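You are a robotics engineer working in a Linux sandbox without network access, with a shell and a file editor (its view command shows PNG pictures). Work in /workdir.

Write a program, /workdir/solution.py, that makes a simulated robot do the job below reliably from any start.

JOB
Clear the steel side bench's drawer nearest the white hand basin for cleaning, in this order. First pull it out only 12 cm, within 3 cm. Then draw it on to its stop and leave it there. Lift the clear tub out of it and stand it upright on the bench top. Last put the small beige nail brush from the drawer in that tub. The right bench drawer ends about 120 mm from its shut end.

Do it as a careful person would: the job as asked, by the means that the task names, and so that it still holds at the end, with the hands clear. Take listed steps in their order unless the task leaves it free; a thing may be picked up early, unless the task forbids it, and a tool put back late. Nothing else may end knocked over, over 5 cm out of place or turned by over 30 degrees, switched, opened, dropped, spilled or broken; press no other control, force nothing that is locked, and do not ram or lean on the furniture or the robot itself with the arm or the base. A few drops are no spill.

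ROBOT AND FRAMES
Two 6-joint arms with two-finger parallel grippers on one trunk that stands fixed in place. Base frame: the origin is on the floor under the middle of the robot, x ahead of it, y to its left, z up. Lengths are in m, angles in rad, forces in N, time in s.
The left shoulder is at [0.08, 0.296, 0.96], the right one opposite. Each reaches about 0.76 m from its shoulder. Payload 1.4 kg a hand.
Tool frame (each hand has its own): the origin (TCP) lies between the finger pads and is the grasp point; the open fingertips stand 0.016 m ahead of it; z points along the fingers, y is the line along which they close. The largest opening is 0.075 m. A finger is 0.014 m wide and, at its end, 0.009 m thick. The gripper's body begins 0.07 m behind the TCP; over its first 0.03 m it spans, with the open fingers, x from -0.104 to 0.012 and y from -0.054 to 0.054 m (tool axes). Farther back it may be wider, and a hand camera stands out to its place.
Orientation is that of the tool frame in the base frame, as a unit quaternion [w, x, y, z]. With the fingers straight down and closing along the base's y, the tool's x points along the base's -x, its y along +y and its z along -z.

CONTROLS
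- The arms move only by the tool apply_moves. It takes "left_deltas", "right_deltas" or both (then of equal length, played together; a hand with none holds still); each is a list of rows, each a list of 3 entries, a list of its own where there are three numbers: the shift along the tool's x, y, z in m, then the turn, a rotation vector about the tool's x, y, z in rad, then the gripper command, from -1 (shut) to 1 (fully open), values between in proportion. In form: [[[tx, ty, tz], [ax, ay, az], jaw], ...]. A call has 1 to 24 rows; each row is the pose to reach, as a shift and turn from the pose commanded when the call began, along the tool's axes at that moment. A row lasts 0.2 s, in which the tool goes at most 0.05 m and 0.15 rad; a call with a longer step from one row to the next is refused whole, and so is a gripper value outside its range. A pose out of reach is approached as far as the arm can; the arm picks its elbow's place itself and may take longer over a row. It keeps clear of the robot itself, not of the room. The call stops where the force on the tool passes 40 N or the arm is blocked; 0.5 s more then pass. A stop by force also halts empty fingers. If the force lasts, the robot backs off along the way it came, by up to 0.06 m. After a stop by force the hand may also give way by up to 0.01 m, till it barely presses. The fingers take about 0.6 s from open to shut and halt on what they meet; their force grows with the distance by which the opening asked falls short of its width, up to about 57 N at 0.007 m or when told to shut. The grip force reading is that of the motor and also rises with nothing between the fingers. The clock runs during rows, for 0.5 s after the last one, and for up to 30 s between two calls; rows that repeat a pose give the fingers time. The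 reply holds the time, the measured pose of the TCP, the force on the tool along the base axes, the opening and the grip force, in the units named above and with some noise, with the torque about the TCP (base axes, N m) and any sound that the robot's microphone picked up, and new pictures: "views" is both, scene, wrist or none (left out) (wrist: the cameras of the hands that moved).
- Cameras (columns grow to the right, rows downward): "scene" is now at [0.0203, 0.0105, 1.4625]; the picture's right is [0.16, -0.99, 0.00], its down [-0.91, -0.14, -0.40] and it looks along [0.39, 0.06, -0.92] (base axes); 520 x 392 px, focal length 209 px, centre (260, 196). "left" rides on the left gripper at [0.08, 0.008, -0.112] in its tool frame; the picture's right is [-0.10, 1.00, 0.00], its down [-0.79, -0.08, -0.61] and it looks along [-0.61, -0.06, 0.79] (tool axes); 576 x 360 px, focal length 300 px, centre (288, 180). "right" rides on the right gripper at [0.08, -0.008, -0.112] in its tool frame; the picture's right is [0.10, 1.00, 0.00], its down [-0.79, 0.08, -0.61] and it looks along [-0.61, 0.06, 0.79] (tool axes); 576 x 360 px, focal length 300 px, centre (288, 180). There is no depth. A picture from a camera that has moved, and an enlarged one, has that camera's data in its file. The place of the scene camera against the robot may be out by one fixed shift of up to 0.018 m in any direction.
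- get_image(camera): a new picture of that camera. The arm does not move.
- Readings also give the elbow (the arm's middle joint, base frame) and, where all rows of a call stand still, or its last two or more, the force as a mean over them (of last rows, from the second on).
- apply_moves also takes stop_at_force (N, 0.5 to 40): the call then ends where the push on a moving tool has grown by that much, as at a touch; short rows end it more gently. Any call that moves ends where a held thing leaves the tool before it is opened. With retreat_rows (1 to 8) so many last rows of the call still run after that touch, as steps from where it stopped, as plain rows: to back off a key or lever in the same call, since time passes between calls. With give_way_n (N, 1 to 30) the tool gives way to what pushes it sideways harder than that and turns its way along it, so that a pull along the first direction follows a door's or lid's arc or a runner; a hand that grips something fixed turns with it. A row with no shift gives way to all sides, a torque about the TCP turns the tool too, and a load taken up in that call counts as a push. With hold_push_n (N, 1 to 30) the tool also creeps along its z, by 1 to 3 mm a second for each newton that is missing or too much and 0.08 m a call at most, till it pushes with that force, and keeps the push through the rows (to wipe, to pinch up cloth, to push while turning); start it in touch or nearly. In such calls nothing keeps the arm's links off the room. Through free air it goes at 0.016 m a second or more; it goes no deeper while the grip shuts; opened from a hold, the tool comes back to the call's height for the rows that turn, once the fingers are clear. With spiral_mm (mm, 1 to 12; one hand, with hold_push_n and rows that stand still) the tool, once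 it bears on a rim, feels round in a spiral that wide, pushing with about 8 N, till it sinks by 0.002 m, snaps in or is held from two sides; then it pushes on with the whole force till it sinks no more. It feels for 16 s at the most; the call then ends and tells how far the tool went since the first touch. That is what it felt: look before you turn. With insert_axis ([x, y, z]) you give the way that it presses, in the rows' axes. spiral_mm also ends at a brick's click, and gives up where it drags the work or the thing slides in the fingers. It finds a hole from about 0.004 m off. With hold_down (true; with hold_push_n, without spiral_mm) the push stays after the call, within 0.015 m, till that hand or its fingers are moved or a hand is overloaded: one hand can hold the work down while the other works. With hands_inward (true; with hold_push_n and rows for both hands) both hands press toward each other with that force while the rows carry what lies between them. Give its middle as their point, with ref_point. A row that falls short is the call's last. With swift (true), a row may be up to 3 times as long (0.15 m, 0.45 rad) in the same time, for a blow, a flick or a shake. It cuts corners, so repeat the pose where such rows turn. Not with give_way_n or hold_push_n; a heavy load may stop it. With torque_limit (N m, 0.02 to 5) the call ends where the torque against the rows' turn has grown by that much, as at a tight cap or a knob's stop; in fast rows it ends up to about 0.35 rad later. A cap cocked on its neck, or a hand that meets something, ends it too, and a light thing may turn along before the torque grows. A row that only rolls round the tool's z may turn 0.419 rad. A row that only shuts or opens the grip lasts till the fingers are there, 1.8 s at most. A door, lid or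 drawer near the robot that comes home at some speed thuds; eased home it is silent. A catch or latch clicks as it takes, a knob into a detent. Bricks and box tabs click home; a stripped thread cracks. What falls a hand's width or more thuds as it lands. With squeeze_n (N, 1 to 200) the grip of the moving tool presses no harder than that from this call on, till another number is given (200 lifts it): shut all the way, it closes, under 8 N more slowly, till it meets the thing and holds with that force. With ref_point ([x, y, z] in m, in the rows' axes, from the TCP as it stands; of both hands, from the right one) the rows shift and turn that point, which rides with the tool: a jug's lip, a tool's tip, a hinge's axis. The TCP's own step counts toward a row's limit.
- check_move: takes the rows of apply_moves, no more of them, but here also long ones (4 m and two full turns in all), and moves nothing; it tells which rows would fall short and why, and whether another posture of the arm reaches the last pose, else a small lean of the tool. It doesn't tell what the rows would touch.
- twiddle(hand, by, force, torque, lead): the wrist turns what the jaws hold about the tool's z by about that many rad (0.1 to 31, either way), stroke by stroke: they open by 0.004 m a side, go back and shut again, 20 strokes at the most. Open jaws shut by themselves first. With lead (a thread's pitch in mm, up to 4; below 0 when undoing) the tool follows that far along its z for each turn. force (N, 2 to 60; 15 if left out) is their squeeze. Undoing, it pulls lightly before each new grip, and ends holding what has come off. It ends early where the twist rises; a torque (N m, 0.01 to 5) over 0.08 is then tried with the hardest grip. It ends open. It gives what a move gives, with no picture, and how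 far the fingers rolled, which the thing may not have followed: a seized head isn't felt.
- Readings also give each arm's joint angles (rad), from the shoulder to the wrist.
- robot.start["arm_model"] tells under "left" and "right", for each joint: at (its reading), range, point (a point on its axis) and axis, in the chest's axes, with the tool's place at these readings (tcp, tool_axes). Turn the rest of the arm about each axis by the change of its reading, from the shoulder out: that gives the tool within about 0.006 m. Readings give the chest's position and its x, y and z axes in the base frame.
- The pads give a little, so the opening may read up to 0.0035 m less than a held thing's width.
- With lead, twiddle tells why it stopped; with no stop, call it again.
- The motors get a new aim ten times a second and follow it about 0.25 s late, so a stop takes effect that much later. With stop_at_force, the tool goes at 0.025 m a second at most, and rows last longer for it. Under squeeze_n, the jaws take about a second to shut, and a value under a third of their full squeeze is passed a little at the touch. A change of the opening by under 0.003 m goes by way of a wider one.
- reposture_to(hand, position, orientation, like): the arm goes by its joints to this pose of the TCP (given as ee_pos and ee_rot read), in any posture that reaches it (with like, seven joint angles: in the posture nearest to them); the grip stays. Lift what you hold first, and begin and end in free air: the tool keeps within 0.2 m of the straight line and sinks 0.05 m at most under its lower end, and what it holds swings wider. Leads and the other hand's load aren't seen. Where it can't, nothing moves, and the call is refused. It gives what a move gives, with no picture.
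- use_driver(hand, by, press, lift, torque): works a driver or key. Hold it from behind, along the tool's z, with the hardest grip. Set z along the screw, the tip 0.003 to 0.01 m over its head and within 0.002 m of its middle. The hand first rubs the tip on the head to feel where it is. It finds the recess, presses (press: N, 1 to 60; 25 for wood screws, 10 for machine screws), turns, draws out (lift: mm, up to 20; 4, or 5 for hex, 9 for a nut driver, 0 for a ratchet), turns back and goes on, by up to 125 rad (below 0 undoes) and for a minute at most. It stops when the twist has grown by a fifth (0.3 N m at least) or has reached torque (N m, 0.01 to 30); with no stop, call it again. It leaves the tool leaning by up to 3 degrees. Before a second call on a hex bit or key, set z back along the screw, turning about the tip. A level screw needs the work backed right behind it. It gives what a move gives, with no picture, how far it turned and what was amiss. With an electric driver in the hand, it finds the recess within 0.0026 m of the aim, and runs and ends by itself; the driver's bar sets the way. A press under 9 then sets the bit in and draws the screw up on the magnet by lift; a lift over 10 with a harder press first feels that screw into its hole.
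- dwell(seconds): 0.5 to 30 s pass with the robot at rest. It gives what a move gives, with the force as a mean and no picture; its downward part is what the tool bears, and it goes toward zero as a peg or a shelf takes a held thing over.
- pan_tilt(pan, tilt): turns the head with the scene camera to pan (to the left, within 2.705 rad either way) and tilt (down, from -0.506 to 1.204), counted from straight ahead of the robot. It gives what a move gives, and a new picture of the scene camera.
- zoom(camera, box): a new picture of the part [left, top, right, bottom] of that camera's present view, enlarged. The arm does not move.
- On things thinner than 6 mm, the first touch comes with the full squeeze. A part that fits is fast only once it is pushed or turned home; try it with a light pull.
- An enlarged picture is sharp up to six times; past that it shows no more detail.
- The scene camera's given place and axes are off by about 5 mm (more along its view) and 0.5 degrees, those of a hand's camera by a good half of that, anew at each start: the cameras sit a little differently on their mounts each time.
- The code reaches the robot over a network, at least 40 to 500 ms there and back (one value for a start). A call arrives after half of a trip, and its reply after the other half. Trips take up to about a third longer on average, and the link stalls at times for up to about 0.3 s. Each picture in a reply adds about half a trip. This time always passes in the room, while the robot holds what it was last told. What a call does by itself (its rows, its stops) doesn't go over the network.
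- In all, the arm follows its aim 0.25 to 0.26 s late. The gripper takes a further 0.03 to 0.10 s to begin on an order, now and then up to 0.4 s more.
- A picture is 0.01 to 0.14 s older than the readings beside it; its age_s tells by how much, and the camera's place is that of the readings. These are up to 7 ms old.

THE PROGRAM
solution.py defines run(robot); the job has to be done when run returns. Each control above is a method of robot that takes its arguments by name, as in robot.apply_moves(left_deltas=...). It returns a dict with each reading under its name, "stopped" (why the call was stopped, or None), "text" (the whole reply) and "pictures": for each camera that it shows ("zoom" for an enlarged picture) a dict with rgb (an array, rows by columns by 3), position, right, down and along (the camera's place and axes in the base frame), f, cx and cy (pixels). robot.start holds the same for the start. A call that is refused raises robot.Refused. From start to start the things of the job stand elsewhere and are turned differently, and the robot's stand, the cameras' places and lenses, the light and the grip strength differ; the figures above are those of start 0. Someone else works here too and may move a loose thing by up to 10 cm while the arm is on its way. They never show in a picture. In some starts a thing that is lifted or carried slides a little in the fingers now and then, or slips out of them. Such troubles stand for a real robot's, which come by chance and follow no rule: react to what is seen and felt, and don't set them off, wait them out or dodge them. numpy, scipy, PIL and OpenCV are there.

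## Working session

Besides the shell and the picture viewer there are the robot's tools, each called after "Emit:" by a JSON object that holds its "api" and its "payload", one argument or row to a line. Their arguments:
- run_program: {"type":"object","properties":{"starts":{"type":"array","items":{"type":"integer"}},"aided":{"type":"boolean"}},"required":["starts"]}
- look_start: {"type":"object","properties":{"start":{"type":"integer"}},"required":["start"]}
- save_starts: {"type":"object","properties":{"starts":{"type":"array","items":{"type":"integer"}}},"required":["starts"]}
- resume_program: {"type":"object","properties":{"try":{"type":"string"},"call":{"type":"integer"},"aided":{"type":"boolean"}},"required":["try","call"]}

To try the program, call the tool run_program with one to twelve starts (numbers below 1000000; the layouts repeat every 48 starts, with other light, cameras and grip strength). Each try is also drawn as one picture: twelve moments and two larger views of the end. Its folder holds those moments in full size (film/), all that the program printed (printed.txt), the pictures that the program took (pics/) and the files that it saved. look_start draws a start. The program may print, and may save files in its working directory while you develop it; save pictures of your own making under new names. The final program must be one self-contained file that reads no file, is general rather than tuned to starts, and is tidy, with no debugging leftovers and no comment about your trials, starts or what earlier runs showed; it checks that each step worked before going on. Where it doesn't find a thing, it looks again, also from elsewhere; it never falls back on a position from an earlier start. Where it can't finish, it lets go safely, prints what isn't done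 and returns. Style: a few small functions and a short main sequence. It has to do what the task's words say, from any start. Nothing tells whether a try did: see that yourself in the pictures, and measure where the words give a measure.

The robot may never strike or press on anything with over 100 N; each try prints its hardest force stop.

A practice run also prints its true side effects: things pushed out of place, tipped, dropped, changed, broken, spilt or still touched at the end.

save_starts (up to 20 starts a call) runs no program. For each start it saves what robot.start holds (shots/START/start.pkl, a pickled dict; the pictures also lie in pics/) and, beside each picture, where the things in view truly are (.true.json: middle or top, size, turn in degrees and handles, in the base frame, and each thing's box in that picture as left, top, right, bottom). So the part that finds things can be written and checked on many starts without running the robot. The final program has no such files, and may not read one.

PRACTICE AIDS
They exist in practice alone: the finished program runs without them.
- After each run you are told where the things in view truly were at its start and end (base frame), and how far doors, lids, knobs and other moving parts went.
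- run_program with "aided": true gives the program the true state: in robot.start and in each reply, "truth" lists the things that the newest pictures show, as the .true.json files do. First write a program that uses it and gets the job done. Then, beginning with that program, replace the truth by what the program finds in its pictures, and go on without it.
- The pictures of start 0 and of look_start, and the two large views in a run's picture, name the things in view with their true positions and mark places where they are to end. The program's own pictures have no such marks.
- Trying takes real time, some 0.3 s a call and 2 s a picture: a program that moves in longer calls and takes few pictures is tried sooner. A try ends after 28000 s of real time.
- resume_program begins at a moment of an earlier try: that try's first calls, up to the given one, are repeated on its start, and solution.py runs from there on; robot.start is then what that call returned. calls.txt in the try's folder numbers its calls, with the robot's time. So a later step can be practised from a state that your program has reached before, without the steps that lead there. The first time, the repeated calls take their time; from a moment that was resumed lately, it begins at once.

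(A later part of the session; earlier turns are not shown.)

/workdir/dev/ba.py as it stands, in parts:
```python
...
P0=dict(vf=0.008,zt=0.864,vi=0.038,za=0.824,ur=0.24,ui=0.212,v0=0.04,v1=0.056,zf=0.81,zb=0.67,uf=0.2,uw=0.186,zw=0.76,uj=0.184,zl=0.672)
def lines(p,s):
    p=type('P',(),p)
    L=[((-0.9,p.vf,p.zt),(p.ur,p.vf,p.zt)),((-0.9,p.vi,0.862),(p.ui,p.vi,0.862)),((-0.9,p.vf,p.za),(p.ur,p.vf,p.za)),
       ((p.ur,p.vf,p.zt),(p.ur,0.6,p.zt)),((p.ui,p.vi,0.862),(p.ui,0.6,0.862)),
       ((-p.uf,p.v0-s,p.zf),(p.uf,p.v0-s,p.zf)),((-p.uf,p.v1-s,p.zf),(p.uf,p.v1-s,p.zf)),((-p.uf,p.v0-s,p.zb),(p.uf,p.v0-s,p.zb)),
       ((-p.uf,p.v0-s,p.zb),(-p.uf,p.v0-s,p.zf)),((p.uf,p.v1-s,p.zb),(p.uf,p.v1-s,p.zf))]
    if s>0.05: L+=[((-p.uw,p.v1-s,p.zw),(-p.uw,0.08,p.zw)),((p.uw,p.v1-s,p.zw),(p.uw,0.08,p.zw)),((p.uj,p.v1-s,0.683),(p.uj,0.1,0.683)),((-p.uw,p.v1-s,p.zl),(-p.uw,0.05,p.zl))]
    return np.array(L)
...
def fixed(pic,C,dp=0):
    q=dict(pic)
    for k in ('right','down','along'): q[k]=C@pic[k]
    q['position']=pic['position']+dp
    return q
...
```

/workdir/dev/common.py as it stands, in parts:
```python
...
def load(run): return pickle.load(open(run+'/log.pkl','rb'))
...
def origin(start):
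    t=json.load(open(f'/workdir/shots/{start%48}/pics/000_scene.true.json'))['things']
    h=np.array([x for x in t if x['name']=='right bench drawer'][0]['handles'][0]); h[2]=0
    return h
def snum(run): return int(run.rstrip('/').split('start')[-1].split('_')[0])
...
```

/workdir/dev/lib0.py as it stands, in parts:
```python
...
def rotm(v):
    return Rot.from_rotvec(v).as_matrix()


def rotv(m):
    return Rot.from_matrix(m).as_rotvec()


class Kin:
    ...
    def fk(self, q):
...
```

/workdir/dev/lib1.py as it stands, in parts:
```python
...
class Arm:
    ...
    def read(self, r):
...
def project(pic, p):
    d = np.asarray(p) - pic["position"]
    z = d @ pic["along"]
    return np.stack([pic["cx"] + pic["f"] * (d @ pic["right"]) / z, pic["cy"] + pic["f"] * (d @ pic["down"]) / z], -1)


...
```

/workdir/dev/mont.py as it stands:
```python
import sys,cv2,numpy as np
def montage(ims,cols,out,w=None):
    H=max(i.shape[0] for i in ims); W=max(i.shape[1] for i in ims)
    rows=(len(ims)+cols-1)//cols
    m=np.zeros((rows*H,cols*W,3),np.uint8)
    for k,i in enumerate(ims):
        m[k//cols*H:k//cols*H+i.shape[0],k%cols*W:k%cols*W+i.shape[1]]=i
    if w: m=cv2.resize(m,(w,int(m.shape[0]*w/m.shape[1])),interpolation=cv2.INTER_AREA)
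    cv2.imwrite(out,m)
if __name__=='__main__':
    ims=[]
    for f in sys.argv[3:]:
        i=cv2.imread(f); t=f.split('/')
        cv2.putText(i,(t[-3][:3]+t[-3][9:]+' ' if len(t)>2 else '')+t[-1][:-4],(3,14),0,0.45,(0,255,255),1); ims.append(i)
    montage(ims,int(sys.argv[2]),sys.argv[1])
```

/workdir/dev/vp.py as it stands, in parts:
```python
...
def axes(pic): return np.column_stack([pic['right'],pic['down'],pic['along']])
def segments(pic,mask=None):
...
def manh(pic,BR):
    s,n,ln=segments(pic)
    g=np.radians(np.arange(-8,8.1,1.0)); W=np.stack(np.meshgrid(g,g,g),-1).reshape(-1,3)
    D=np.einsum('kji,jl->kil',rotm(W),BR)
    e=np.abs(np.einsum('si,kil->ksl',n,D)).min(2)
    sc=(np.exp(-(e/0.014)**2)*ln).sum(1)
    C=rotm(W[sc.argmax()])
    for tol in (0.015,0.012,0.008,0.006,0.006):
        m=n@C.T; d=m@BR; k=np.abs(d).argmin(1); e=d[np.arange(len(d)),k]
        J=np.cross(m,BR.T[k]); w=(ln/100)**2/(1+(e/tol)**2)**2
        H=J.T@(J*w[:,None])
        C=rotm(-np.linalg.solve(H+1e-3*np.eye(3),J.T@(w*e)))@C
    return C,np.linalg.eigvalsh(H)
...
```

View /workdir/view/a.png

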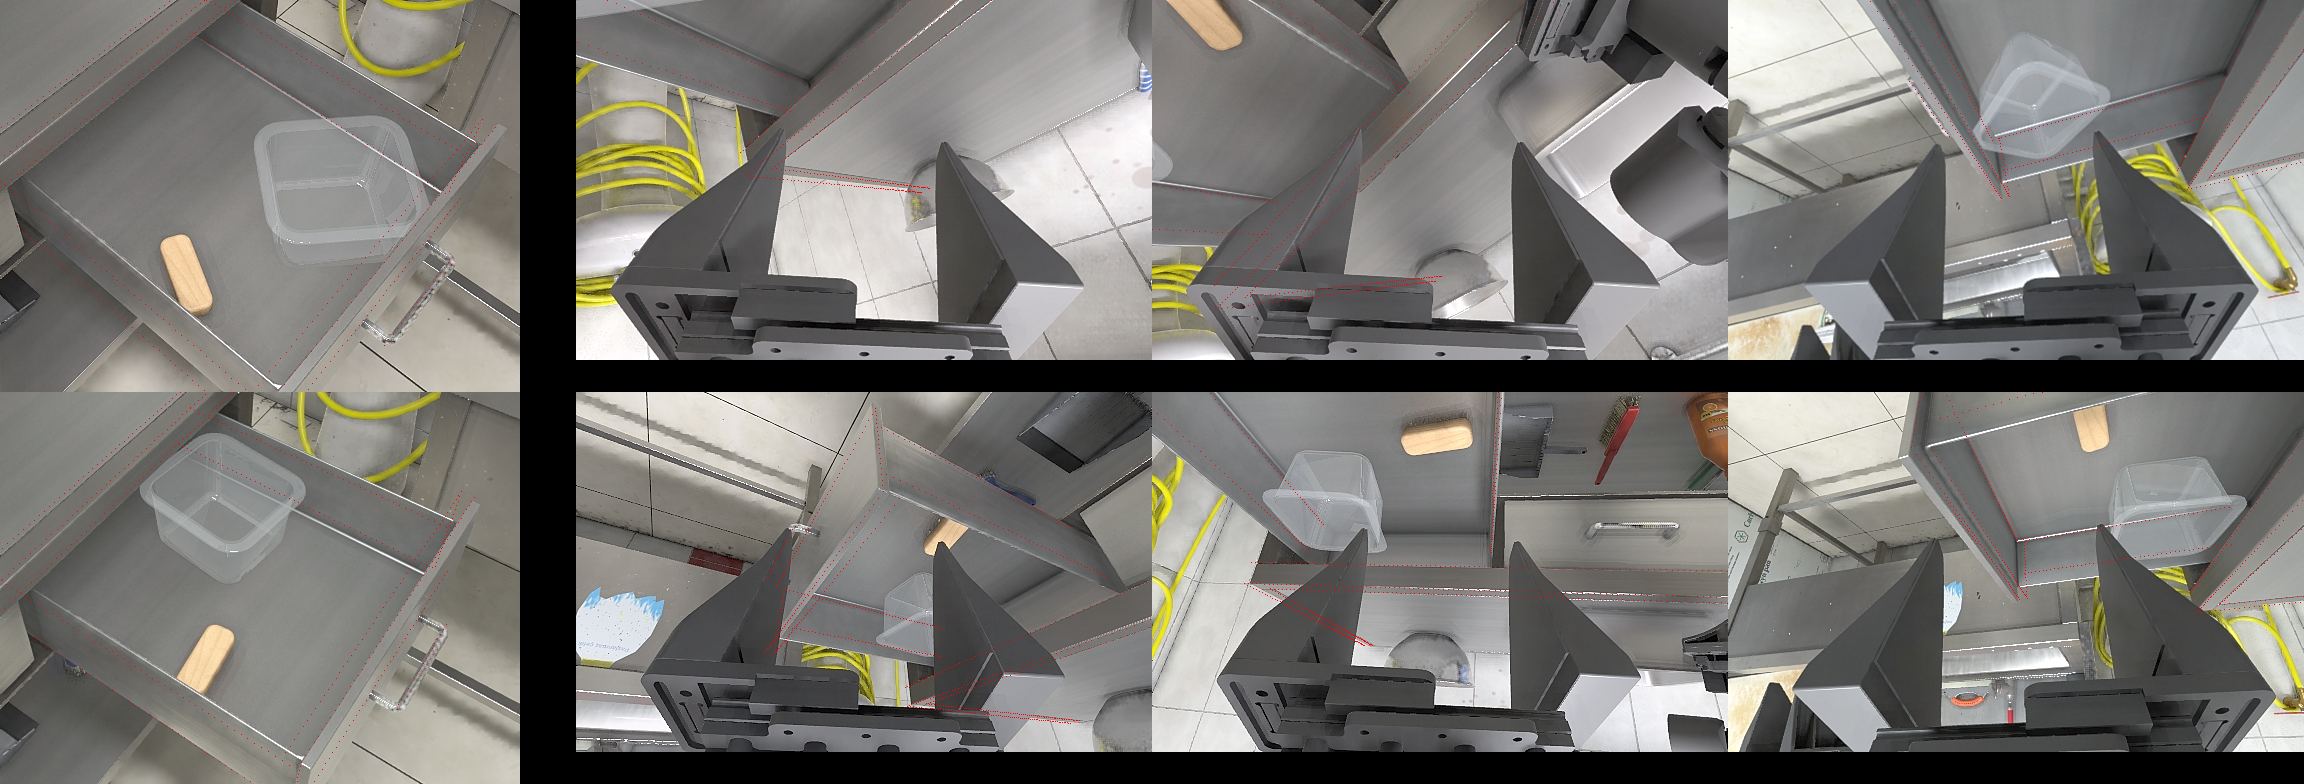

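```bash
cd /workdir; cat > dev/ba2.py <<'E'
from ba import *
import os
P0.update(v0=0.036,v1=0.054,zf=0.80,zw=0.772)
def prep(run):
    L=load(run); O=origin(snum(run)); s=tr(get(L,'head2'))['right bench drawer']['now']; out=[]
    for n,r in L:
        if n not in('v','zd','z3'): continue
        cam=list(r['pictures'])[0]; p=r['pictures'][cam]; C,ev=manh(p,BR); p2=fixed(p,C)
        sg,nn,ln=segments(p2)
        rays=np.concatenate([(sg-[p['cx'],p['cy']])/p['f'],np.ones((len(sg),2,1))],2)@axes(p2).T@BR
        out.append(dict(run=run,name=n,cam=cam,r=r,C=C,ev=ev,rays=rays,ln=ln,c=(p['position']-O)@BR,s=0 if n=='z3' else s,f=p['f'],O=O,pic=p))
    return out
def match(d,Ls,c,C=np.eye(3)):
    # angular distance of both ends of every segment to every model line, for cameras c (k,3)
    rays=d['rays']@C.T; rays=rays/np.linalg.norm(rays,axis=2,keepdims=True)
    a,b=Ls[None,:,0]-c[:,None],Ls[None,:,1]-c[:,None]
    n=np.cross(a,b); n/=np.linalg.norm(n,axis=2,keepdims=True)
    e=np.einsum('kli,sei->ksle',n,rays)
    mid=rays.mean(1)
    ins=(np.einsum('kli,si->ksl',np.cross(n,a),mid)>0)&(np.einsum('kli,si->ksl',np.cross(b,n),mid)>0)
    return e,ins
if __name__=='__main__':
    D=sum([prep(r) for r in sorted(glob.glob('runs/009_*'))],[])
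    p=dict(P0); keys=list(p)
    for it in range(4):
        M=[]
        for d in D:
            Ls=lines(p,d['s'])
            g=np.arange(-0.03,0.031,0.004); G=np.stack(np.meshgrid(g,g,g),-1).reshape(-1,3)
            rays=d['rays']; nn=np.cross(rays[:,0],rays[:,1]); nn/=np.linalg.norm(nn,axis=1)[:,None]
            dd=dict(d); ok=np.abs(nn).min(1)<0.03; dd['rays']=rays[ok]; ln=d['ln'][ok]
            e,ins=match(dd,Ls,d['c']+G)
            tol=[0.016,0.011,0.008,0.006][it]
            w=np.exp(-(e**2).mean(3)/tol**2)*ins
            sc=np.sqrt((w*ln[None,:,None])).max(1).sum(1)-2*(G**2).sum(1)/0.02**2
            k=sc.argmax(); d['dc']=G[k]; d['sc']=sc[k]
            d['m']=[(dd['rays'][i],w[k,i].argmax(),ln[i]) for i in range(len(ln)) if w[k,i].max()>0.3]
        good=[d for d in D if len({m[1] for m in d['m']})>=6]
        for d in good:
            d['R']=np.array([m[0] for m in d['m']]); d['R']/=np.linalg.norm(d['R'],axis=2,keepdims=True); d['I']=np.array([m[1] for m in d['m']]); d['W']=np.sqrt(np.array([m[2] for m in d['m']])/80)
        def res(x):
            q=dict(zip(keys,x[:len(keys)])); o=[(x[:len(keys)]-[P0[k] for k in keys])/0.02]
            cache={}
            for j,d in enumerate(good):
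                y=x[len(keys)+6*j:][:6]
                if d['s'] not in cache: cache[d['s']]=lines(q,d['s'])
                Ls=cache[d['s']][d['I']]; c=d['c']+y[:3]
                n=np.cross(Ls[:,0]-c,Ls[:,1]-c); n/=np.linalg.norm(n,axis=1,keepdims=True)
                o+=[(np.einsum('si,sei->se',n,d['R']@rotm(y[3:]).T)*d['W'][:,None]).ravel()/0.002,y[:3]/0.015,y[3:]/0.006]
            return np.concatenate(o)
        x0=np.r_[[p[k] for k in keys],np.concatenate([np.r_[d['dc'],0,0,0] for d in good])]
        rows=[len(keys)]+[2*len(d['m'])+6 for d in good]; S=np.zeros((sum(rows),len(x0)),bool); S[:,:len(keys)]=1; cs=np.cumsum(rows)
        for j in range(len(good)): S[cs[j]:cs[j+1],len(keys)+6*j:len(keys)+6*j+6]=1
        sol=least_squares(res,x0,jac_sparsity=S,loss='cauchy',x_scale=0.01,max_nfev=40)
        p=dict(zip(keys,sol.x)); print(len(good),len(D),np.median(np.abs(sol.fun)),{k:round(float(v),4) for k,v in p.items()})
        for j,d in enumerate(good): d['y']=sol.x[len(keys)+6*j:][:6]
    pickle.dump((p,good),open('dev/ba.pkl','wb'))
E
time python3 dev/ba2.py
cat > dev/ba3.py <<'E'
from ba2 import *
p,good=pickle.load(open('dev/ba.pkl','rb'))
for run in sorted({d['run'] for d in good}):
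    st=get(load(run),'start')
    print(run,'head',[ (1000*BR@d['y'][:3]).round() for d in good if d['run']==run and d['cam']=='zoom'])
    for side in ('right','left'):
        k=Kin(st,side); A=[];B=[];E=[]
        for d in good:
            if d['run']!=run or d['cam']!=side: continue
            C=BR@rotm(d['y'][3:])@BR.T@d['C']; dc=BR@d['y'][:3]
            tcp=np.array(d['r'][side+'_ee_pos']); c=d['pic']['position']
            dt=c+dc+C@(tcp-c)-tcp
            _,R,ax,pt=k.fk(np.array(d['r'][side+'_joint angles']))
            A.append(np.vstack([np.cross(ax,tcp-pt).T/0.003,ax.T/0.006])); B.append(np.r_[dt/0.003,rotv(C)/0.006]); E.append(np.r_[1000*dt,np.degrees(R.T@rotv(C))])
        A=np.vstack(A);B=np.concatenate(B);E=np.array(E)
        x=np.linalg.lstsq(A,B,rcond=None)[0]; r=(B-A@x).reshape(-1,6)*([3]*3+[0.34]*3)
        print(' ',side,len(E),'mean',E.mean(0).round(1),'sd',E.std(0).round(1),'dq',np.degrees(x).round(1),'res',np.sqrt((r**2).mean(0)).round(1))
E
python3 dev/ba3.py
```

```text
Still running in the background as job /tmp/bash_jobs.1000/096d33214f46 (pid 2061).
```

```bash
cat /tmp/bash_jobs.1000/096d33214f46/stdout; top -bn1 | head -10
```

```text
top - 07:44:22 up 46 min,  0 users,  load average: 1.02, 0.95, 0.61
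Tasks: 75 total, 2 running, 73 sleep, 0 d-sleep, 0 stopped, 0 zombie
%Cpu(s): 51.1 us,  4.4 sy,  0.0 ni, 42.2 id,  0.0 wa,  0.0 hi,  0.0 si,  2.2 st 
MiB Mem :   3987.3 total,   3422.9 free,    615.4 used,    146.0 buff/cache     
MiB Swap:      0.0 total,      0.0 free,      0.0 used.   3371.9 avail Mem 

  PID USER      PR  NI    VIRT    RES    SHR S  %CPU  %MEM     TIME+ COMMAND
 2064 agent     20   0  866680 366048  55844 R  96.3   9.0   9:50.46 python3.13
    1 root      10 -10   67508  12992   9876 S   4.8   0.3   0:18.66 process_a+
 2085 agent     20   0    8484   5564   3308 R   4.8   0.1   0:00.02 top
```

```bash
cat /tmp/bash_jobs.1000/096d33214f46/stdout; cat /tmp/bash_jobs.1000/096d33214f46/rc; ls -la /workdir/dev/*.pkl
```

```text
cat: /tmp/bash_jobs.1000/096d33214f46/rc: No such file or directory
ls: cannot access '/workdir/dev/*.pkl': No such file or directory
```

```bash
kill -- -$(cat /tmp/bash_jobs.1000/096d33214f46/pid); cd /workdir; python3 - <<'E'
s=open('dev/ba2.py').read()
s=s.replace("np.einsum('kli,sei->ksle',n,rays)","(n.astype(np.float32)@rays.reshape(-1,3).T.astype(np.float32)).reshape(len(c),len(Ls),-1,2).transpose(0,2,1,3)")
s=s.replace("ins=(np.einsum('kli,si->ksl',np.cross(n,a),mid)>0)&(np.einsum('kli,si->ksl',np.cross(b,n),mid)>0)","k=len(c)//2; ins=((mid@np.cross(n[k],a[k]).T>0)&(mid@np.cross(b[k],n[k]).T>0))[None]")
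s=s.replace("g=np.arange(-0.03,0.031,0.004)","g=np.arange(-0.025,0.026,0.005)")
s=s.replace("w=np.exp(-(e**2).mean(3)/tol**2)*ins","w=np.exp(-np.minimum((e[...,0]**2+e[...,1]**2)/2/tol**2,20))*ins")
s=s.replace("np.sqrt((w*ln[None,:,None])).max(1).sum(1)","(w*np.sqrt(ln)[None,:,None]).max(1).sum(1)")
s=s.replace("max_nfev=40","max_nfev=12")
s=s.replace("for k,v in p.items()})","for k,v in p.items()},flush=True)")
open('dev/ba2.py','w').write(s)
s=open('dev/vp.py').read()
s=s.replace("np.arange(-8,8.1,1.0)","np.arange(-8,8.1,1.33)").replace("e=np.abs(np.einsum('si,kil->ksl',n,D)).min(2)","e=np.abs(n@D); e=np.minimum(np.minimum(e[...,0],e[...,1]),e[...,2])").replace("np.exp(-(e/0.014)**2)","np.maximum(0,1-(e/0.025)**2)")
open('dev/vp.py','w').write(s)
E
export OPENBLAS_NUM_THREADS=1; time timeout 500 python3 dev/ba2.py; ls dev/ba3.py
```

```text
112 120 1.3686483342684908 {'vf': 0.0086, 'zt': 0.8627, 'vi': 0.0388, 'za': 0.8241, 'ur': 0.2386, 'ui': 0.2115, 'v0': 0.0365, 'v1': 0.0523, 'zf': 0.8001, 'zb': 0.6684, 'uf': 0.2003, 'uw': 0.1865, 'zw': 0.7759, 'uj': 0.1803, 'zl': 0.6711}
112 120 1.0567577557258538 {'vf': 0.0094, 'zt': 0.8616, 'vi': 0.0387, 'za': 0.8233, 'ur': 0.2382, 'ui': 0.2106, 'v0': 0.037, 'v1': 0.0512, 'zf': 0.8007, 'zb': 0.6668, 'uf': 0.2004, 'uw': 0.1864, 'zw': 0.7776, 'uj': 0.1787, 'zl': 0.6706}
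112 120 0.8838323441888786 {'vf': 0.0103, 'zt': 0.861, 'vi': 0.0389, 'za': 0.8226, 'ur': 0.2383, 'ui': 0.2094, 'v0': 0.0373, 'v1': 0.0505, 'zf': 0.801, 'zb': 0.6661, 'uf': 0.2006, 'uw': 0.1863, 'zw': 0.7787, 'uj': 0.1781, 'zl': 0.6707}
111 120 0.6654681275961842 {'vf': 0.011, 'zt': 0.8604, 'vi': 0.039, 'za': 0.8219, 'ur': 0.2386, 'ui': 0.2089, 'v0': 0.0376, 'v1': 0.0504, 'zf': 0.8011, 'zb': 0.6657, 'uf': 0.2004, 'uw': 0.1863, 'zw': 0.7794, 'uj': 0.1777, 'zl': 0.6709}
real	1m10.347s
user	1m8.009s
sys	0m2.012s
ls: cannot access 'dev/ba3.py': No such file or directory
```

```bash
cd /workdir; export OPENBLAS_NUM_THREADS=1; sed -i 's/^P0.update(.*/P0.update(vf=0.012,zt=0.86,vi=0.039,za=0.821,ur=0.239,ui=0.209,v0=0.038,v1=0.050,zf=0.801,zb=0.665,uw=0.186,zw=0.78,uj=0.178,zl=0.67)/; s/max_nfev=12/max_nfev=25/; s/\[0.016,0.011,0.008,0.006\]/[0.009,0.007,0.006,0.005]/' dev/ba2.py; timeout 500 python3 dev/ba2.py | tail -1
cat > dev/ba3.py <<'E'
from ba2 import *
p,good=pickle.load(open('dev/ba.pkl','rb'))
for run in sorted({d['run'] for d in good}):
    st=get(load(run),'start')
    print(run,'head',[ (1000*BR@d['y'][:3]).round() for d in good if d['run']==run and d['cam']=='zoom'])
    for side in ('right','left'):
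        k=Kin(st,side); A=[];B=[];E=[]
        for d in good:
            if d['run']!=run or d['cam']!=side: continue
            C=BR@rotm(d['y'][3:])@BR.T@d['C']; dc=BR@d['y'][:3]
            tcp=np.array(d['r'][side+'_ee_pos']); c=d['pic']['position']
            dt=c+dc+C@(tcp-c)-tcp
            _,R,ax,pt=k.fk(np.array(d['r'][side+'_joint angles']))
            A.append(np.vstack([np.cross(ax,tcp-pt).T/0.003,ax.T/0.006])); B.append(np.r_[dt/0.003,rotv(C)/0.006]); E.append(np.r_[1000*dt,np.degrees(R.T@rotv(C))])
        A=np.vstack(A);B=np.concatenate(B);E=np.array(E)
        x=np.linalg.lstsq(A,B,rcond=None)[0]; r=(B-A@x).reshape(-1,6)*([3]*3+[0.34]*3)
        print(' ',side,len(E),'mean',E.mean(0).round(1),'sd',E.std(0).round(1),'dq',np.degrees(x).round(1),'res',np.sqrt((r**2).mean(0)).round(1))
E
python3 dev/ba3.py
```

```text
111 120 0.5307610789458719 {'vf': 0.0128, 'zt': 0.8596, 'vi': 0.0394, 'za': 0.8207, 'ur': 0.2392, 'ui': 0.2054, 'v0': 0.0372, 'v1': 0.049, 'zf': 0.8021, 'zb': 0.6618, 'uf': 0.1992, 'uw': 0.1865, 'zw': 0.7827, 'uj': 0.1759, 'zl': 0.6712}
runs/009_start14 head [array([ 4., -3.,  0.]), array([ 0.,  7., -0.])]
  right 14 mean [ -2.3  -9.5 -14.3   2.9   2.8  -4.8] sd [7.3 5.2 3.5 2.4 2.1 0.8] dq [ 0.6  2.4 -1.4  3.6  2.5 -4.3] res [7.4 4.9 2.9 0.3 0.2 0.2]
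  left 13 mean [-1.4  3.8 -3.8 -0.4  0.9  2.4] sd [6.7 4.6 4.7 0.6 0.6 0.2] dq [ 0.3  0.1  0.4  0.5  0.9 -2.1] res [6.4 4.5 4.3 0.2 0.2 0.3]
runs/009_start21 head [array([ 4., -3., 10.]), array([4., 4., 5.])]
  right 13 mean [-9.  -8.2 -7.9  2.7  4.1  1.9] sd [4.4 6.9 4.9 2.4 1.2 0.7] dq [-0.5  1.8 -2.1  5.8  0.5  2. ] res [5.8 5.2 3.6 0.2 0.1 0.2]
  left 13 mean [ 0.6  6.  -7.  -0.2  2.1 -1.4] sd [ 8.3 10.3  7.2  2.3  0.8  0.3] dq [-0.7  2.1 -3.1  3.9 -0.6  0.8] res [ 8.3 10.1  7.7  0.8  0.3  0.9]
runs/009_start26 head [array([-10.,  -3.,  15.]), array([-4.,  3., 10.])]
  right 13 mean [  0.9  -9.1 -15.1   3.2   4.    5.1] sd [6.3 4.4 6.5 3.3 1.5 0.7] dq [-0.7  4.2 -4.8  6.5  1.1  4.1] res [6.  5.5 4.2 1.1 0.6 0.3]
  left 13 mean [-3.6 -1.3  5.3 -1.9 -0.8  2.9] sd [10.2  5.9  8.3  1.3  0.8  0.5] dq [ 1.4 -0.9  0.1  0.5  2.7 -1.7] res [10.1  6.7  7.9  1.   0.4  1. ]
runs/009_start7 head [array([-4.,  4.,  5.]), array([-7., 14.,  5.])]
  right 12 mean [-0.6  3.1  1.3 -1.3 -0.1  0. ] sd [6.5 4.8 3.8 0.7 1.1 0.3] dq [-0.1 -0.5  0.6 -1.1 -1.5 -0.1] res [6.1 4.8 3.5 0.3 0.2 0.2]
  left 12 mean [-3.   3.2 -2.5 -0.5  1.1  1.3] sd [5.4 3.5 4.6 0.7 0.9 0.2] dq [ 0.6 -0.1  0.6  0.6  1.5 -0.7] res [5.6 3.5 4.5 0.2 0.2 0.3]
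```

```bash
cd /workdir; export OPENBLAS_NUM_THREADS=1; cat > dev/ba4.py <<'E'
from ba2 import *
import sys
def solve(good,p,linesf,keys,fixedkeys=()):
    R=np.concatenate([d['R'] for d in good]); I=np.concatenate([d['I'] for d in good]); W=np.concatenate([d['W'] for d in good])
    J=np.concatenate([[j]*len(d['I']) for j,d in enumerate(good)]); c0=np.array([d['c'] for d in good]); S=np.array([d['s'] for d in good])[J]
    x=np.array([p[k] for k in keys]); Y=np.array([d['y'] for d in good]); x0=x.copy()
    def res(x,Y):
        q=dict(p,**dict(zip(keys,x))); A=linesf(q,0.1); B=linesf(q,0.2)
        Ls=A[I]+(B-A)[I]*((S-0.1)/0.1)[:,None,None]; c=(c0+Y[:,:3])[J]
        n=np.cross(Ls[:,0]-c,Ls[:,1]-c); n/=np.linalg.norm(n,axis=1,keepdims=True)
        n=np.einsum('si,sij->sj',n,rotm(Y[:,3:])[J])
        return (np.einsum('si,sei->se',n,R)*W[:,None]).ravel()/0.002
    K=len(x); JJ=np.repeat(J,2)
    for it in range(15):
        r=res(x,Y); A=np.zeros((len(r),K+Y.size))
        for i in range(K): A[:,i]=(res(x+1e-5*np.eye(K)[i],Y)-r)/1e-5
        for i in range(6): A[np.arange(len(r)),K+6*JJ+i]=(res(x,Y+1e-5*np.eye(6)[i])-r)/1e-5
        w=1/(1+r**2); pr=np.r_[[1e8 if k in fixedkeys else 1/0.01**2 for k in keys],np.tile([1/0.012**2]*3+[1/0.004**2]*3,len(Y))]
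        dx=-np.linalg.solve(A.T@(A*w[:,None])+np.diag(pr),A.T@(w*r)+pr*np.r_[x-x0,Y.ravel()])
        x=x+dx[:K]; Y=Y+dx[K:].reshape(-1,6)
    for d,y in zip(good,Y): d['y']=y
    rr=np.abs(res(x,Y)).reshape(-1,2).mean(1)
    print(np.median(rr).round(2),[(int((I==i).sum()),float(np.median(rr[I==i]).round(1))) for i in np.unique(I)])
    return dict(p,**dict(zip(keys,x)))
def density(good):
    ims=[]
    for ax,ar in ((0,(-0.42,0.16)),(1,(-0.28,0.30))):
        S=1500; acc=np.zeros((int(0.28*S),int(0.58*S)),np.float32); o=1-ax
        for d in good:
            if d['s']<0.3: continue
            rays=d['rays']@rotm(d['y'][3:]).T; c=d['c']+d['y'][:3]
            n=np.cross(rays[:,0],rays[:,1]); n/=np.linalg.norm(n,axis=1)[:,None]
            for ry,nn,ln in zip(rays,n,d['ln']):
                if abs(nn[ax])>0.012 or ln<40: continue
                m=ry.mean(0); t=np.zeros_like(acc); a=c; b=c+m*3
                f=lambda P:(int((P[o]-ar[0])*S*16),int((0.9-P[2])*S*16))
                cv2.line(t,f(a),f(b),1.0,1,cv2.LINE_8,4); acc+=t
        acc=cv2.GaussianBlur(acc,(0,0),0.7); im=cv2.cvtColor((255*np.clip(acc/np.percentile(acc,99.95),0,1)).astype(np.uint8),cv2.COLOR_GRAY2BGR)
        from scipy.ndimage import maximum_filter
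        pk=np.argwhere((acc==maximum_filter(acc,9))&(acc>0.3*acc.max())); pk=sorted(pk,key=lambda k:-acc[tuple(k)])[:22]
        print('UV'[ax],[(round(ar[0]+float(j)/S,4),round(0.9-float(i)/S,4),int(acc[i,j])) for i,j in pk]); ims.append(im)
    montage(ims,2,'view/a.png')
if __name__=='__main__':
    p,good=pickle.load(open('dev/ba.pkl','rb'))
    p.update(vi=0.039,zt=0.86)
    p=solve(good,p,lines,list(p),('vi',)); print({k:round(float(v),4) for k,v in p.items()})
    density(good); pickle.dump((p,good),open('dev/ba.pkl','wb'))
E
python3 dev/ba4.py; python3 dev/ba3.py | grep -v head | cut -c1-200
```

```text
0.51 [(203, 0.8), (193, 0.5), (235, 0.4), (91, 0.4), (109, 0.6), (131, 0.4), (145, 0.5), (92, 0.5), (18, 0.4), (15, 0.5), (126, 0.4), (218, 0.6), (195, 0.7), (58, 0.3)]
{'vf': 0.0124, 'zt': 0.8594, 'vi': 0.039, 'za': 0.8208, 'ur': 0.2393, 'ui': 0.205, 'v0': 0.0372, 'v1': 0.0489, 'zf': 0.8023, 'zb': 0.6626, 'uf': 0.1974, 'uw': 0.1849, 'zw': 0.7844, 'uj': 0.1767, 'zl': 0.6745}
U [(0.0133, 0.8587, 39), (0.0127, 0.8207, 37), (0.038, 0.8627, 31), (0.0427, 0.8607, 29), (-0.3227, 0.802, 17), (-0.322, 0.8233, 17), (-0.3113, 0.802, 15), (-0.3227, 0.8173, 15), (-0.3253, 0.814, 15), (0.05, 0.8453, 14), (-0.3107, 0.7973, 14), (-0.3073, 0.8027, 14), (-0.306, 0.7973, 14), (-0.3147, 0.7907, 13), (0.06, 0.8413, 13), (-0.0073, 0.8667, 13), (0.0553, 0.8433, 13), (0.0347, 0.848, 13), (-0.3147, 0.8167, 12), (-0.3133, 0.8313, 12), (-0.31, 0.8093, 12), (0.0293, 0.8127, 12)]
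V [(-0.1847, 0.784, 34), (0.1773, 0.682, 26), (0.2373, 0.8607, 24), (0.2067, 0.8607, 21), (0.1847, 0.7847, 20), (0.1833, 0.6733, 20), (0.1733, 0.7953, 15), (0.162, 0.6953, 15), (0.146, 0.7087, 14), (-0.1847, 0.674, 14), (0.1573, 0.6987, 13), (0.196, 0.6687, 13), (0.1927, 0.6713, 13), (0.1533, 0.7013, 13), (0.154, 0.706, 12), (-0.1807, 0.7853, 12), (-0.1887, 0.7973, 12), (0.196, 0.6633, 12), (0.2027, 0.658, 11), (0.138, 0.718, 11), (0.1927, 0.6567, 11), (0.22, 0.6413, 11)]
  right 14 mean [ -0.5  -9.4 -15.3   2.9   2.8  -4.8] sd [6.8 4.9 3.5 2.4 2.1 0.8] dq [ 0.4  2.7 -1.6  3.5  2.5 -4.4] res [6.8 4.8 3.  0.3 0.2 0.2]
  left 13 mean [-1.   2.2 -4.3 -0.4  0.9  2.4] sd [6.4 4.  4.5 0.6 0.6 0.3] dq [ 0.4  0.4  0.1  0.5  1.  -2. ] res [6.  3.9 4.1 0.2 0.2 0.3]
  right 13 mean [-7.3 -9.7 -8.2  2.7  4.1  1.9] sd [4.5 7.1 4.9 2.4 1.2 0.7] dq [-0.8  2.  -2.3  5.8  0.3  1.8] res [5.8 5.5 4.1 0.2 0.2 0.2]
  left 13 mean [ 1.7  5.  -7.5 -0.2  2.1 -1.4] sd [7.6 9.6 6.6 2.3 0.8 0.3] dq [-0.7  2.6 -3.8  4.2 -0.6  0.8] res [7.5 9.5 7.2 0.8 0.3 0.9]
  right 13 mean [  1.3 -10.  -15.3   3.2   4.    5.1] sd [7.2 4.6 6.4 3.3 1.5 0.7] dq [-0.8  4.1 -4.5  6.4  1.   4.1] res [6.8 5.6 4.4 1.1 0.6 0.4]
  left 13 mean [-3.4 -2.1  5.4 -1.8 -0.8  2.9] sd [10.5  5.3  8.7  1.3  0.8  0.5] dq [ 1.4 -0.8 -0.   0.5  2.7 -1.7] res [10.3  6.4  8.3  0.9  0.4  1. ]
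  right 12 mean [ 0.4  3.   0.6 -1.3 -0.1 -0. ] sd [4.3 4.5 2.9 0.7 1.1 0.3] dq [-0.2 -0.4  0.7 -1.4 -1.5 -0.2] res [3.9 4.4 2.6 0.3 0.2 0.3]
  left 12 mean [-1.5  1.6 -2.9 -0.5  1.2  1.3] sd [5.8 3.5 4.5 0.7 0.9 0.2] dq [ 0.6  0.4 -0.2  0.8  1.5 -0.6] res [5.9 3.4 4.4 0.3 0.2 0.2]
```

View /workdir/view/a.png

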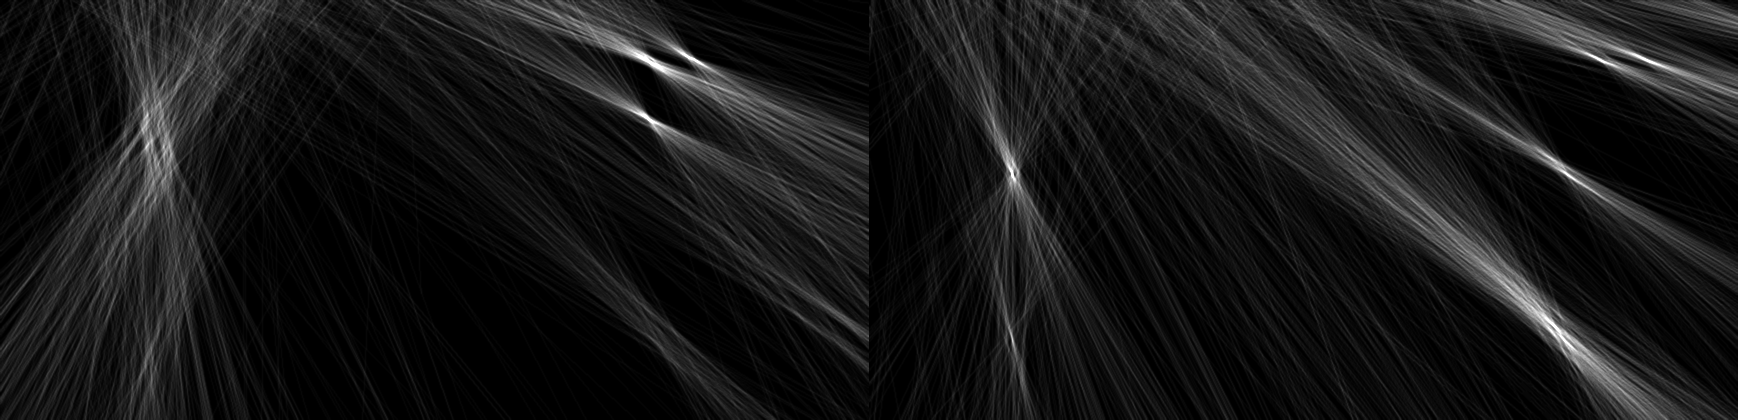

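```bash
cd /workdir; export OPENBLAS_NUM_THREADS=1; cat > dev/ba5.py <<'E'
from ba4 import *
p,good=pickle.load(open('dev/ba.pkl','rb'))
# joint model fitted straight on the segments, with re-matching
def campose(d,k,x):
    side=d['cam']; q=np.array(d['r'][side+'_joint angles']); tcp=np.array(d['r'][side+'_ee_pos']); c=d['pic']['position']
    p0,R0,_,_=k.fk(q); q2=q.copy(); q2[k.live]+=x[:6]; p1,R1,_,_=k.fk(q2)
    C=R1@rotm(x[9:12])@R0.T
    return tcp+p1-p0+R1@R0.T@(c-tcp)+R1@x[6:9],C
for run in sorted({d['run'] for d in good}):
    st=get(load(run),'start')
    for side in ('right','left'):
        k=Kin(st,side); ds=[d for d in good if d['run']==run and d['cam']==side]
        def res(x,parts=False):
            o=[]
            for d in ds:
                c,C=campose(d,k,x); c=(c-d['O'])@BR; dC=BR.T@C@d['C'].T@BR
                Ls=lines(p,d['s'])[d['I']]; n=np.cross(Ls[:,0]-c,Ls[:,1]-c); n/=np.linalg.norm(n,axis=1,keepdims=True)
                o.append((np.einsum('si,sei->se',n,d['R']@dC.T)*d['W'][:,None]).ravel()/0.002)
                o.append(rotv(dC)/0.004)
            if parts: return [np.median(np.abs(a)).round(1) for a in o[::2]]
            return np.concatenate(o+[x/np.r_[0.02,0.02,0.02,0.06,0.06,0.06,[0.003]*3,[0.005]*3]])
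        x=least_squares(res,np.zeros(12),loss='soft_l1',x_scale=0.01,max_nfev=20).x
        x=least_squares(res,x,loss='cauchy',x_scale=0.01,max_nfev=20).x
        print(run[-7:],side,np.degrees(x[:6]).round(1),(1000*x[6:9]).round(1),np.degrees(x[9:]).round(1),np.array(res(x,True)))
E
time python3 dev/ba5.py
```

```text
start14 right [ 0.1  2.4  0.8  1.   2.2 -4.5] [-3.3  6.3 -9.5] [ 0.3  0.1 -0. ] [9.9 2.3 0.9 3.3 2.7 1.5 1.1 0.6 1.2 2.  4.2 0.9 1.6 4. ]
start14 left [ 0.2  0.3  0.4 -0.1  0.9 -2.2] [ 3.   0.7 -2.8] [ 0.2  0.4 -0. ] [1.6 1.1 0.9 0.8 2.  2.2 7.7 1.3 1.6 1.2 1.1 5.3 1.6]
start21 right [-0.2  0.5  2.2  1.8  0.8  2.4] [ -5.3   3.  -11.9] [ 0.3  1.  -0. ] [1.1 1.3 1.8 1.1 3.  1.9 1.4 2.  3.3 2.2 1.5 5.4 1.1]
start21 left [-0.9  0.2  0.2  2.  -0.3  0.5] [-0.2  0.1  4.4] [ 0.6  0.2 -0. ] [1.3 1.8 1.3 1.6 1.7 3.7 1.5 1.1 1.2 3.2 2.6 1.6 0.4]
start26 right [-0.9  3.2 -1.   3.5  0.5  4. ] [-8.2  1.5 -6.7] [-0.  -0.1 -0. ] [ 3.   1.4  1.3  1.3  1.1  1.2  2.7 17.7  0.9  1.1  1.3  1.3  2.9]
start26 left [ 1.   0.3 -0.5  0.1  1.5 -2.2] [ 1.6  1.8 -2.3] [-0.3 -0.7 -0. ] [1.4 1.6 1.  1.5 1.2 0.6 2.9 0.7 3.5 4.7 2.8 3.3 1.2]
_start7 right [-0.4  0.6  0.3 -1.5 -1.5 -0.4] [-0.8  0.2 -4.5] [-0.3 -0.3 -0. ] [1.2 0.8 0.9 4.2 4.7 1.4 1.2 1.4 0.6 1.3 1.9 1.8]
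_start7 left [ 0.5  0.1  1.  -0.1  1.8 -0.7] [-2.6 -0.5 -0.8] [0.3 0.  0. ] [2.4 1.  0.7 2.  2.5 0.5 1.2 1.5 2.6 3.2 2.  0.8]
real	1m16.092s
user	1m13.106s
sys	0m0.384s
```

```bash
cd /workdir; export OPENBLAS_NUM_THREADS=1; cat > dev/tips.py <<'E'
from common import *
ims=[]
for side in ('right','left'):
  for s in (21,26,14,7,0,1):
    st=pickle.load(open(f'shots/{s}/start.pkl','rb')); p=st['pictures'][side]
    R=Rot.from_quat(np.roll(st[side+'_ee_rot'],-1)).as_matrix(); t=np.array(st[side+'_ee_pos'])
    print(side,s,(R.T@(p['position']-t)*1000).round(1),(R.T@p['along']).round(3),(R.T@p['right']).round(3))
    im=cv2.resize((255*(p['rgb'][100:190,170:410,::-1]/255.)**0.6).astype(np.uint8),None,fx=2.5,fy=2.5,interpolation=cv2.INTER_CUBIC)
    for y in (-0.0375,0.0375):
        u,v=project(p,t+R@[0.007,y,0.016]); cv2.circle(im,(int((u-170)*2.5),int((v-100)*2.5)),2,(0,0,255),-1)
    ims.append(im)
montage(ims,3,'view/a.png')
E
python3 dev/tips.py
```

```text
right 21 [  79.6   -8.6 -112.1] [-0.609  0.062  0.791] [ 0.099  0.995 -0.002]
right 26 [  79.3   -7.8 -111.9] [-0.61   0.062  0.79 ] [ 0.099  0.995 -0.002]
right 14 [  79.4   -7.5 -112.1] [-0.609  0.06   0.791] [0.099 0.995 0.   ]
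right 7 [  80.8   -7.8 -111.1] [-0.609  0.06   0.791] [ 0.098  0.995 -0.   ]
right 0 [  80.8   -7.8 -112.2] [-0.608  0.06   0.792] [0.098 0.995 0.   ]
right 1 [  79.6   -7.3 -111.7] [-0.61   0.058  0.79 ] [0.096 0.995 0.001]
left 21 [  79.7    7.1 -111.1] [-0.608 -0.059  0.792] [-0.096  0.995  0.001]
left 26 [  79.1    8.  -111. ] [-0.608 -0.058  0.792] [-0.096  0.995 -0.001]
left 14 [  79.3    7.8 -111. ] [-0.61 -0.06  0.79] [-0.097  0.995  0.   ]
left 7 [  79.1    7.8 -111.1] [-0.608 -0.061  0.791] [-0.099  0.995  0.001]
left 0 [  80.     8.7 -110.6] [-0.608 -0.061  0.791] [-0.097  0.995  0.002]
left 1 [  79.2    8.  -111. ] [-0.61  -0.061  0.79 ] [-0.099  0.995 -0.   ]
```

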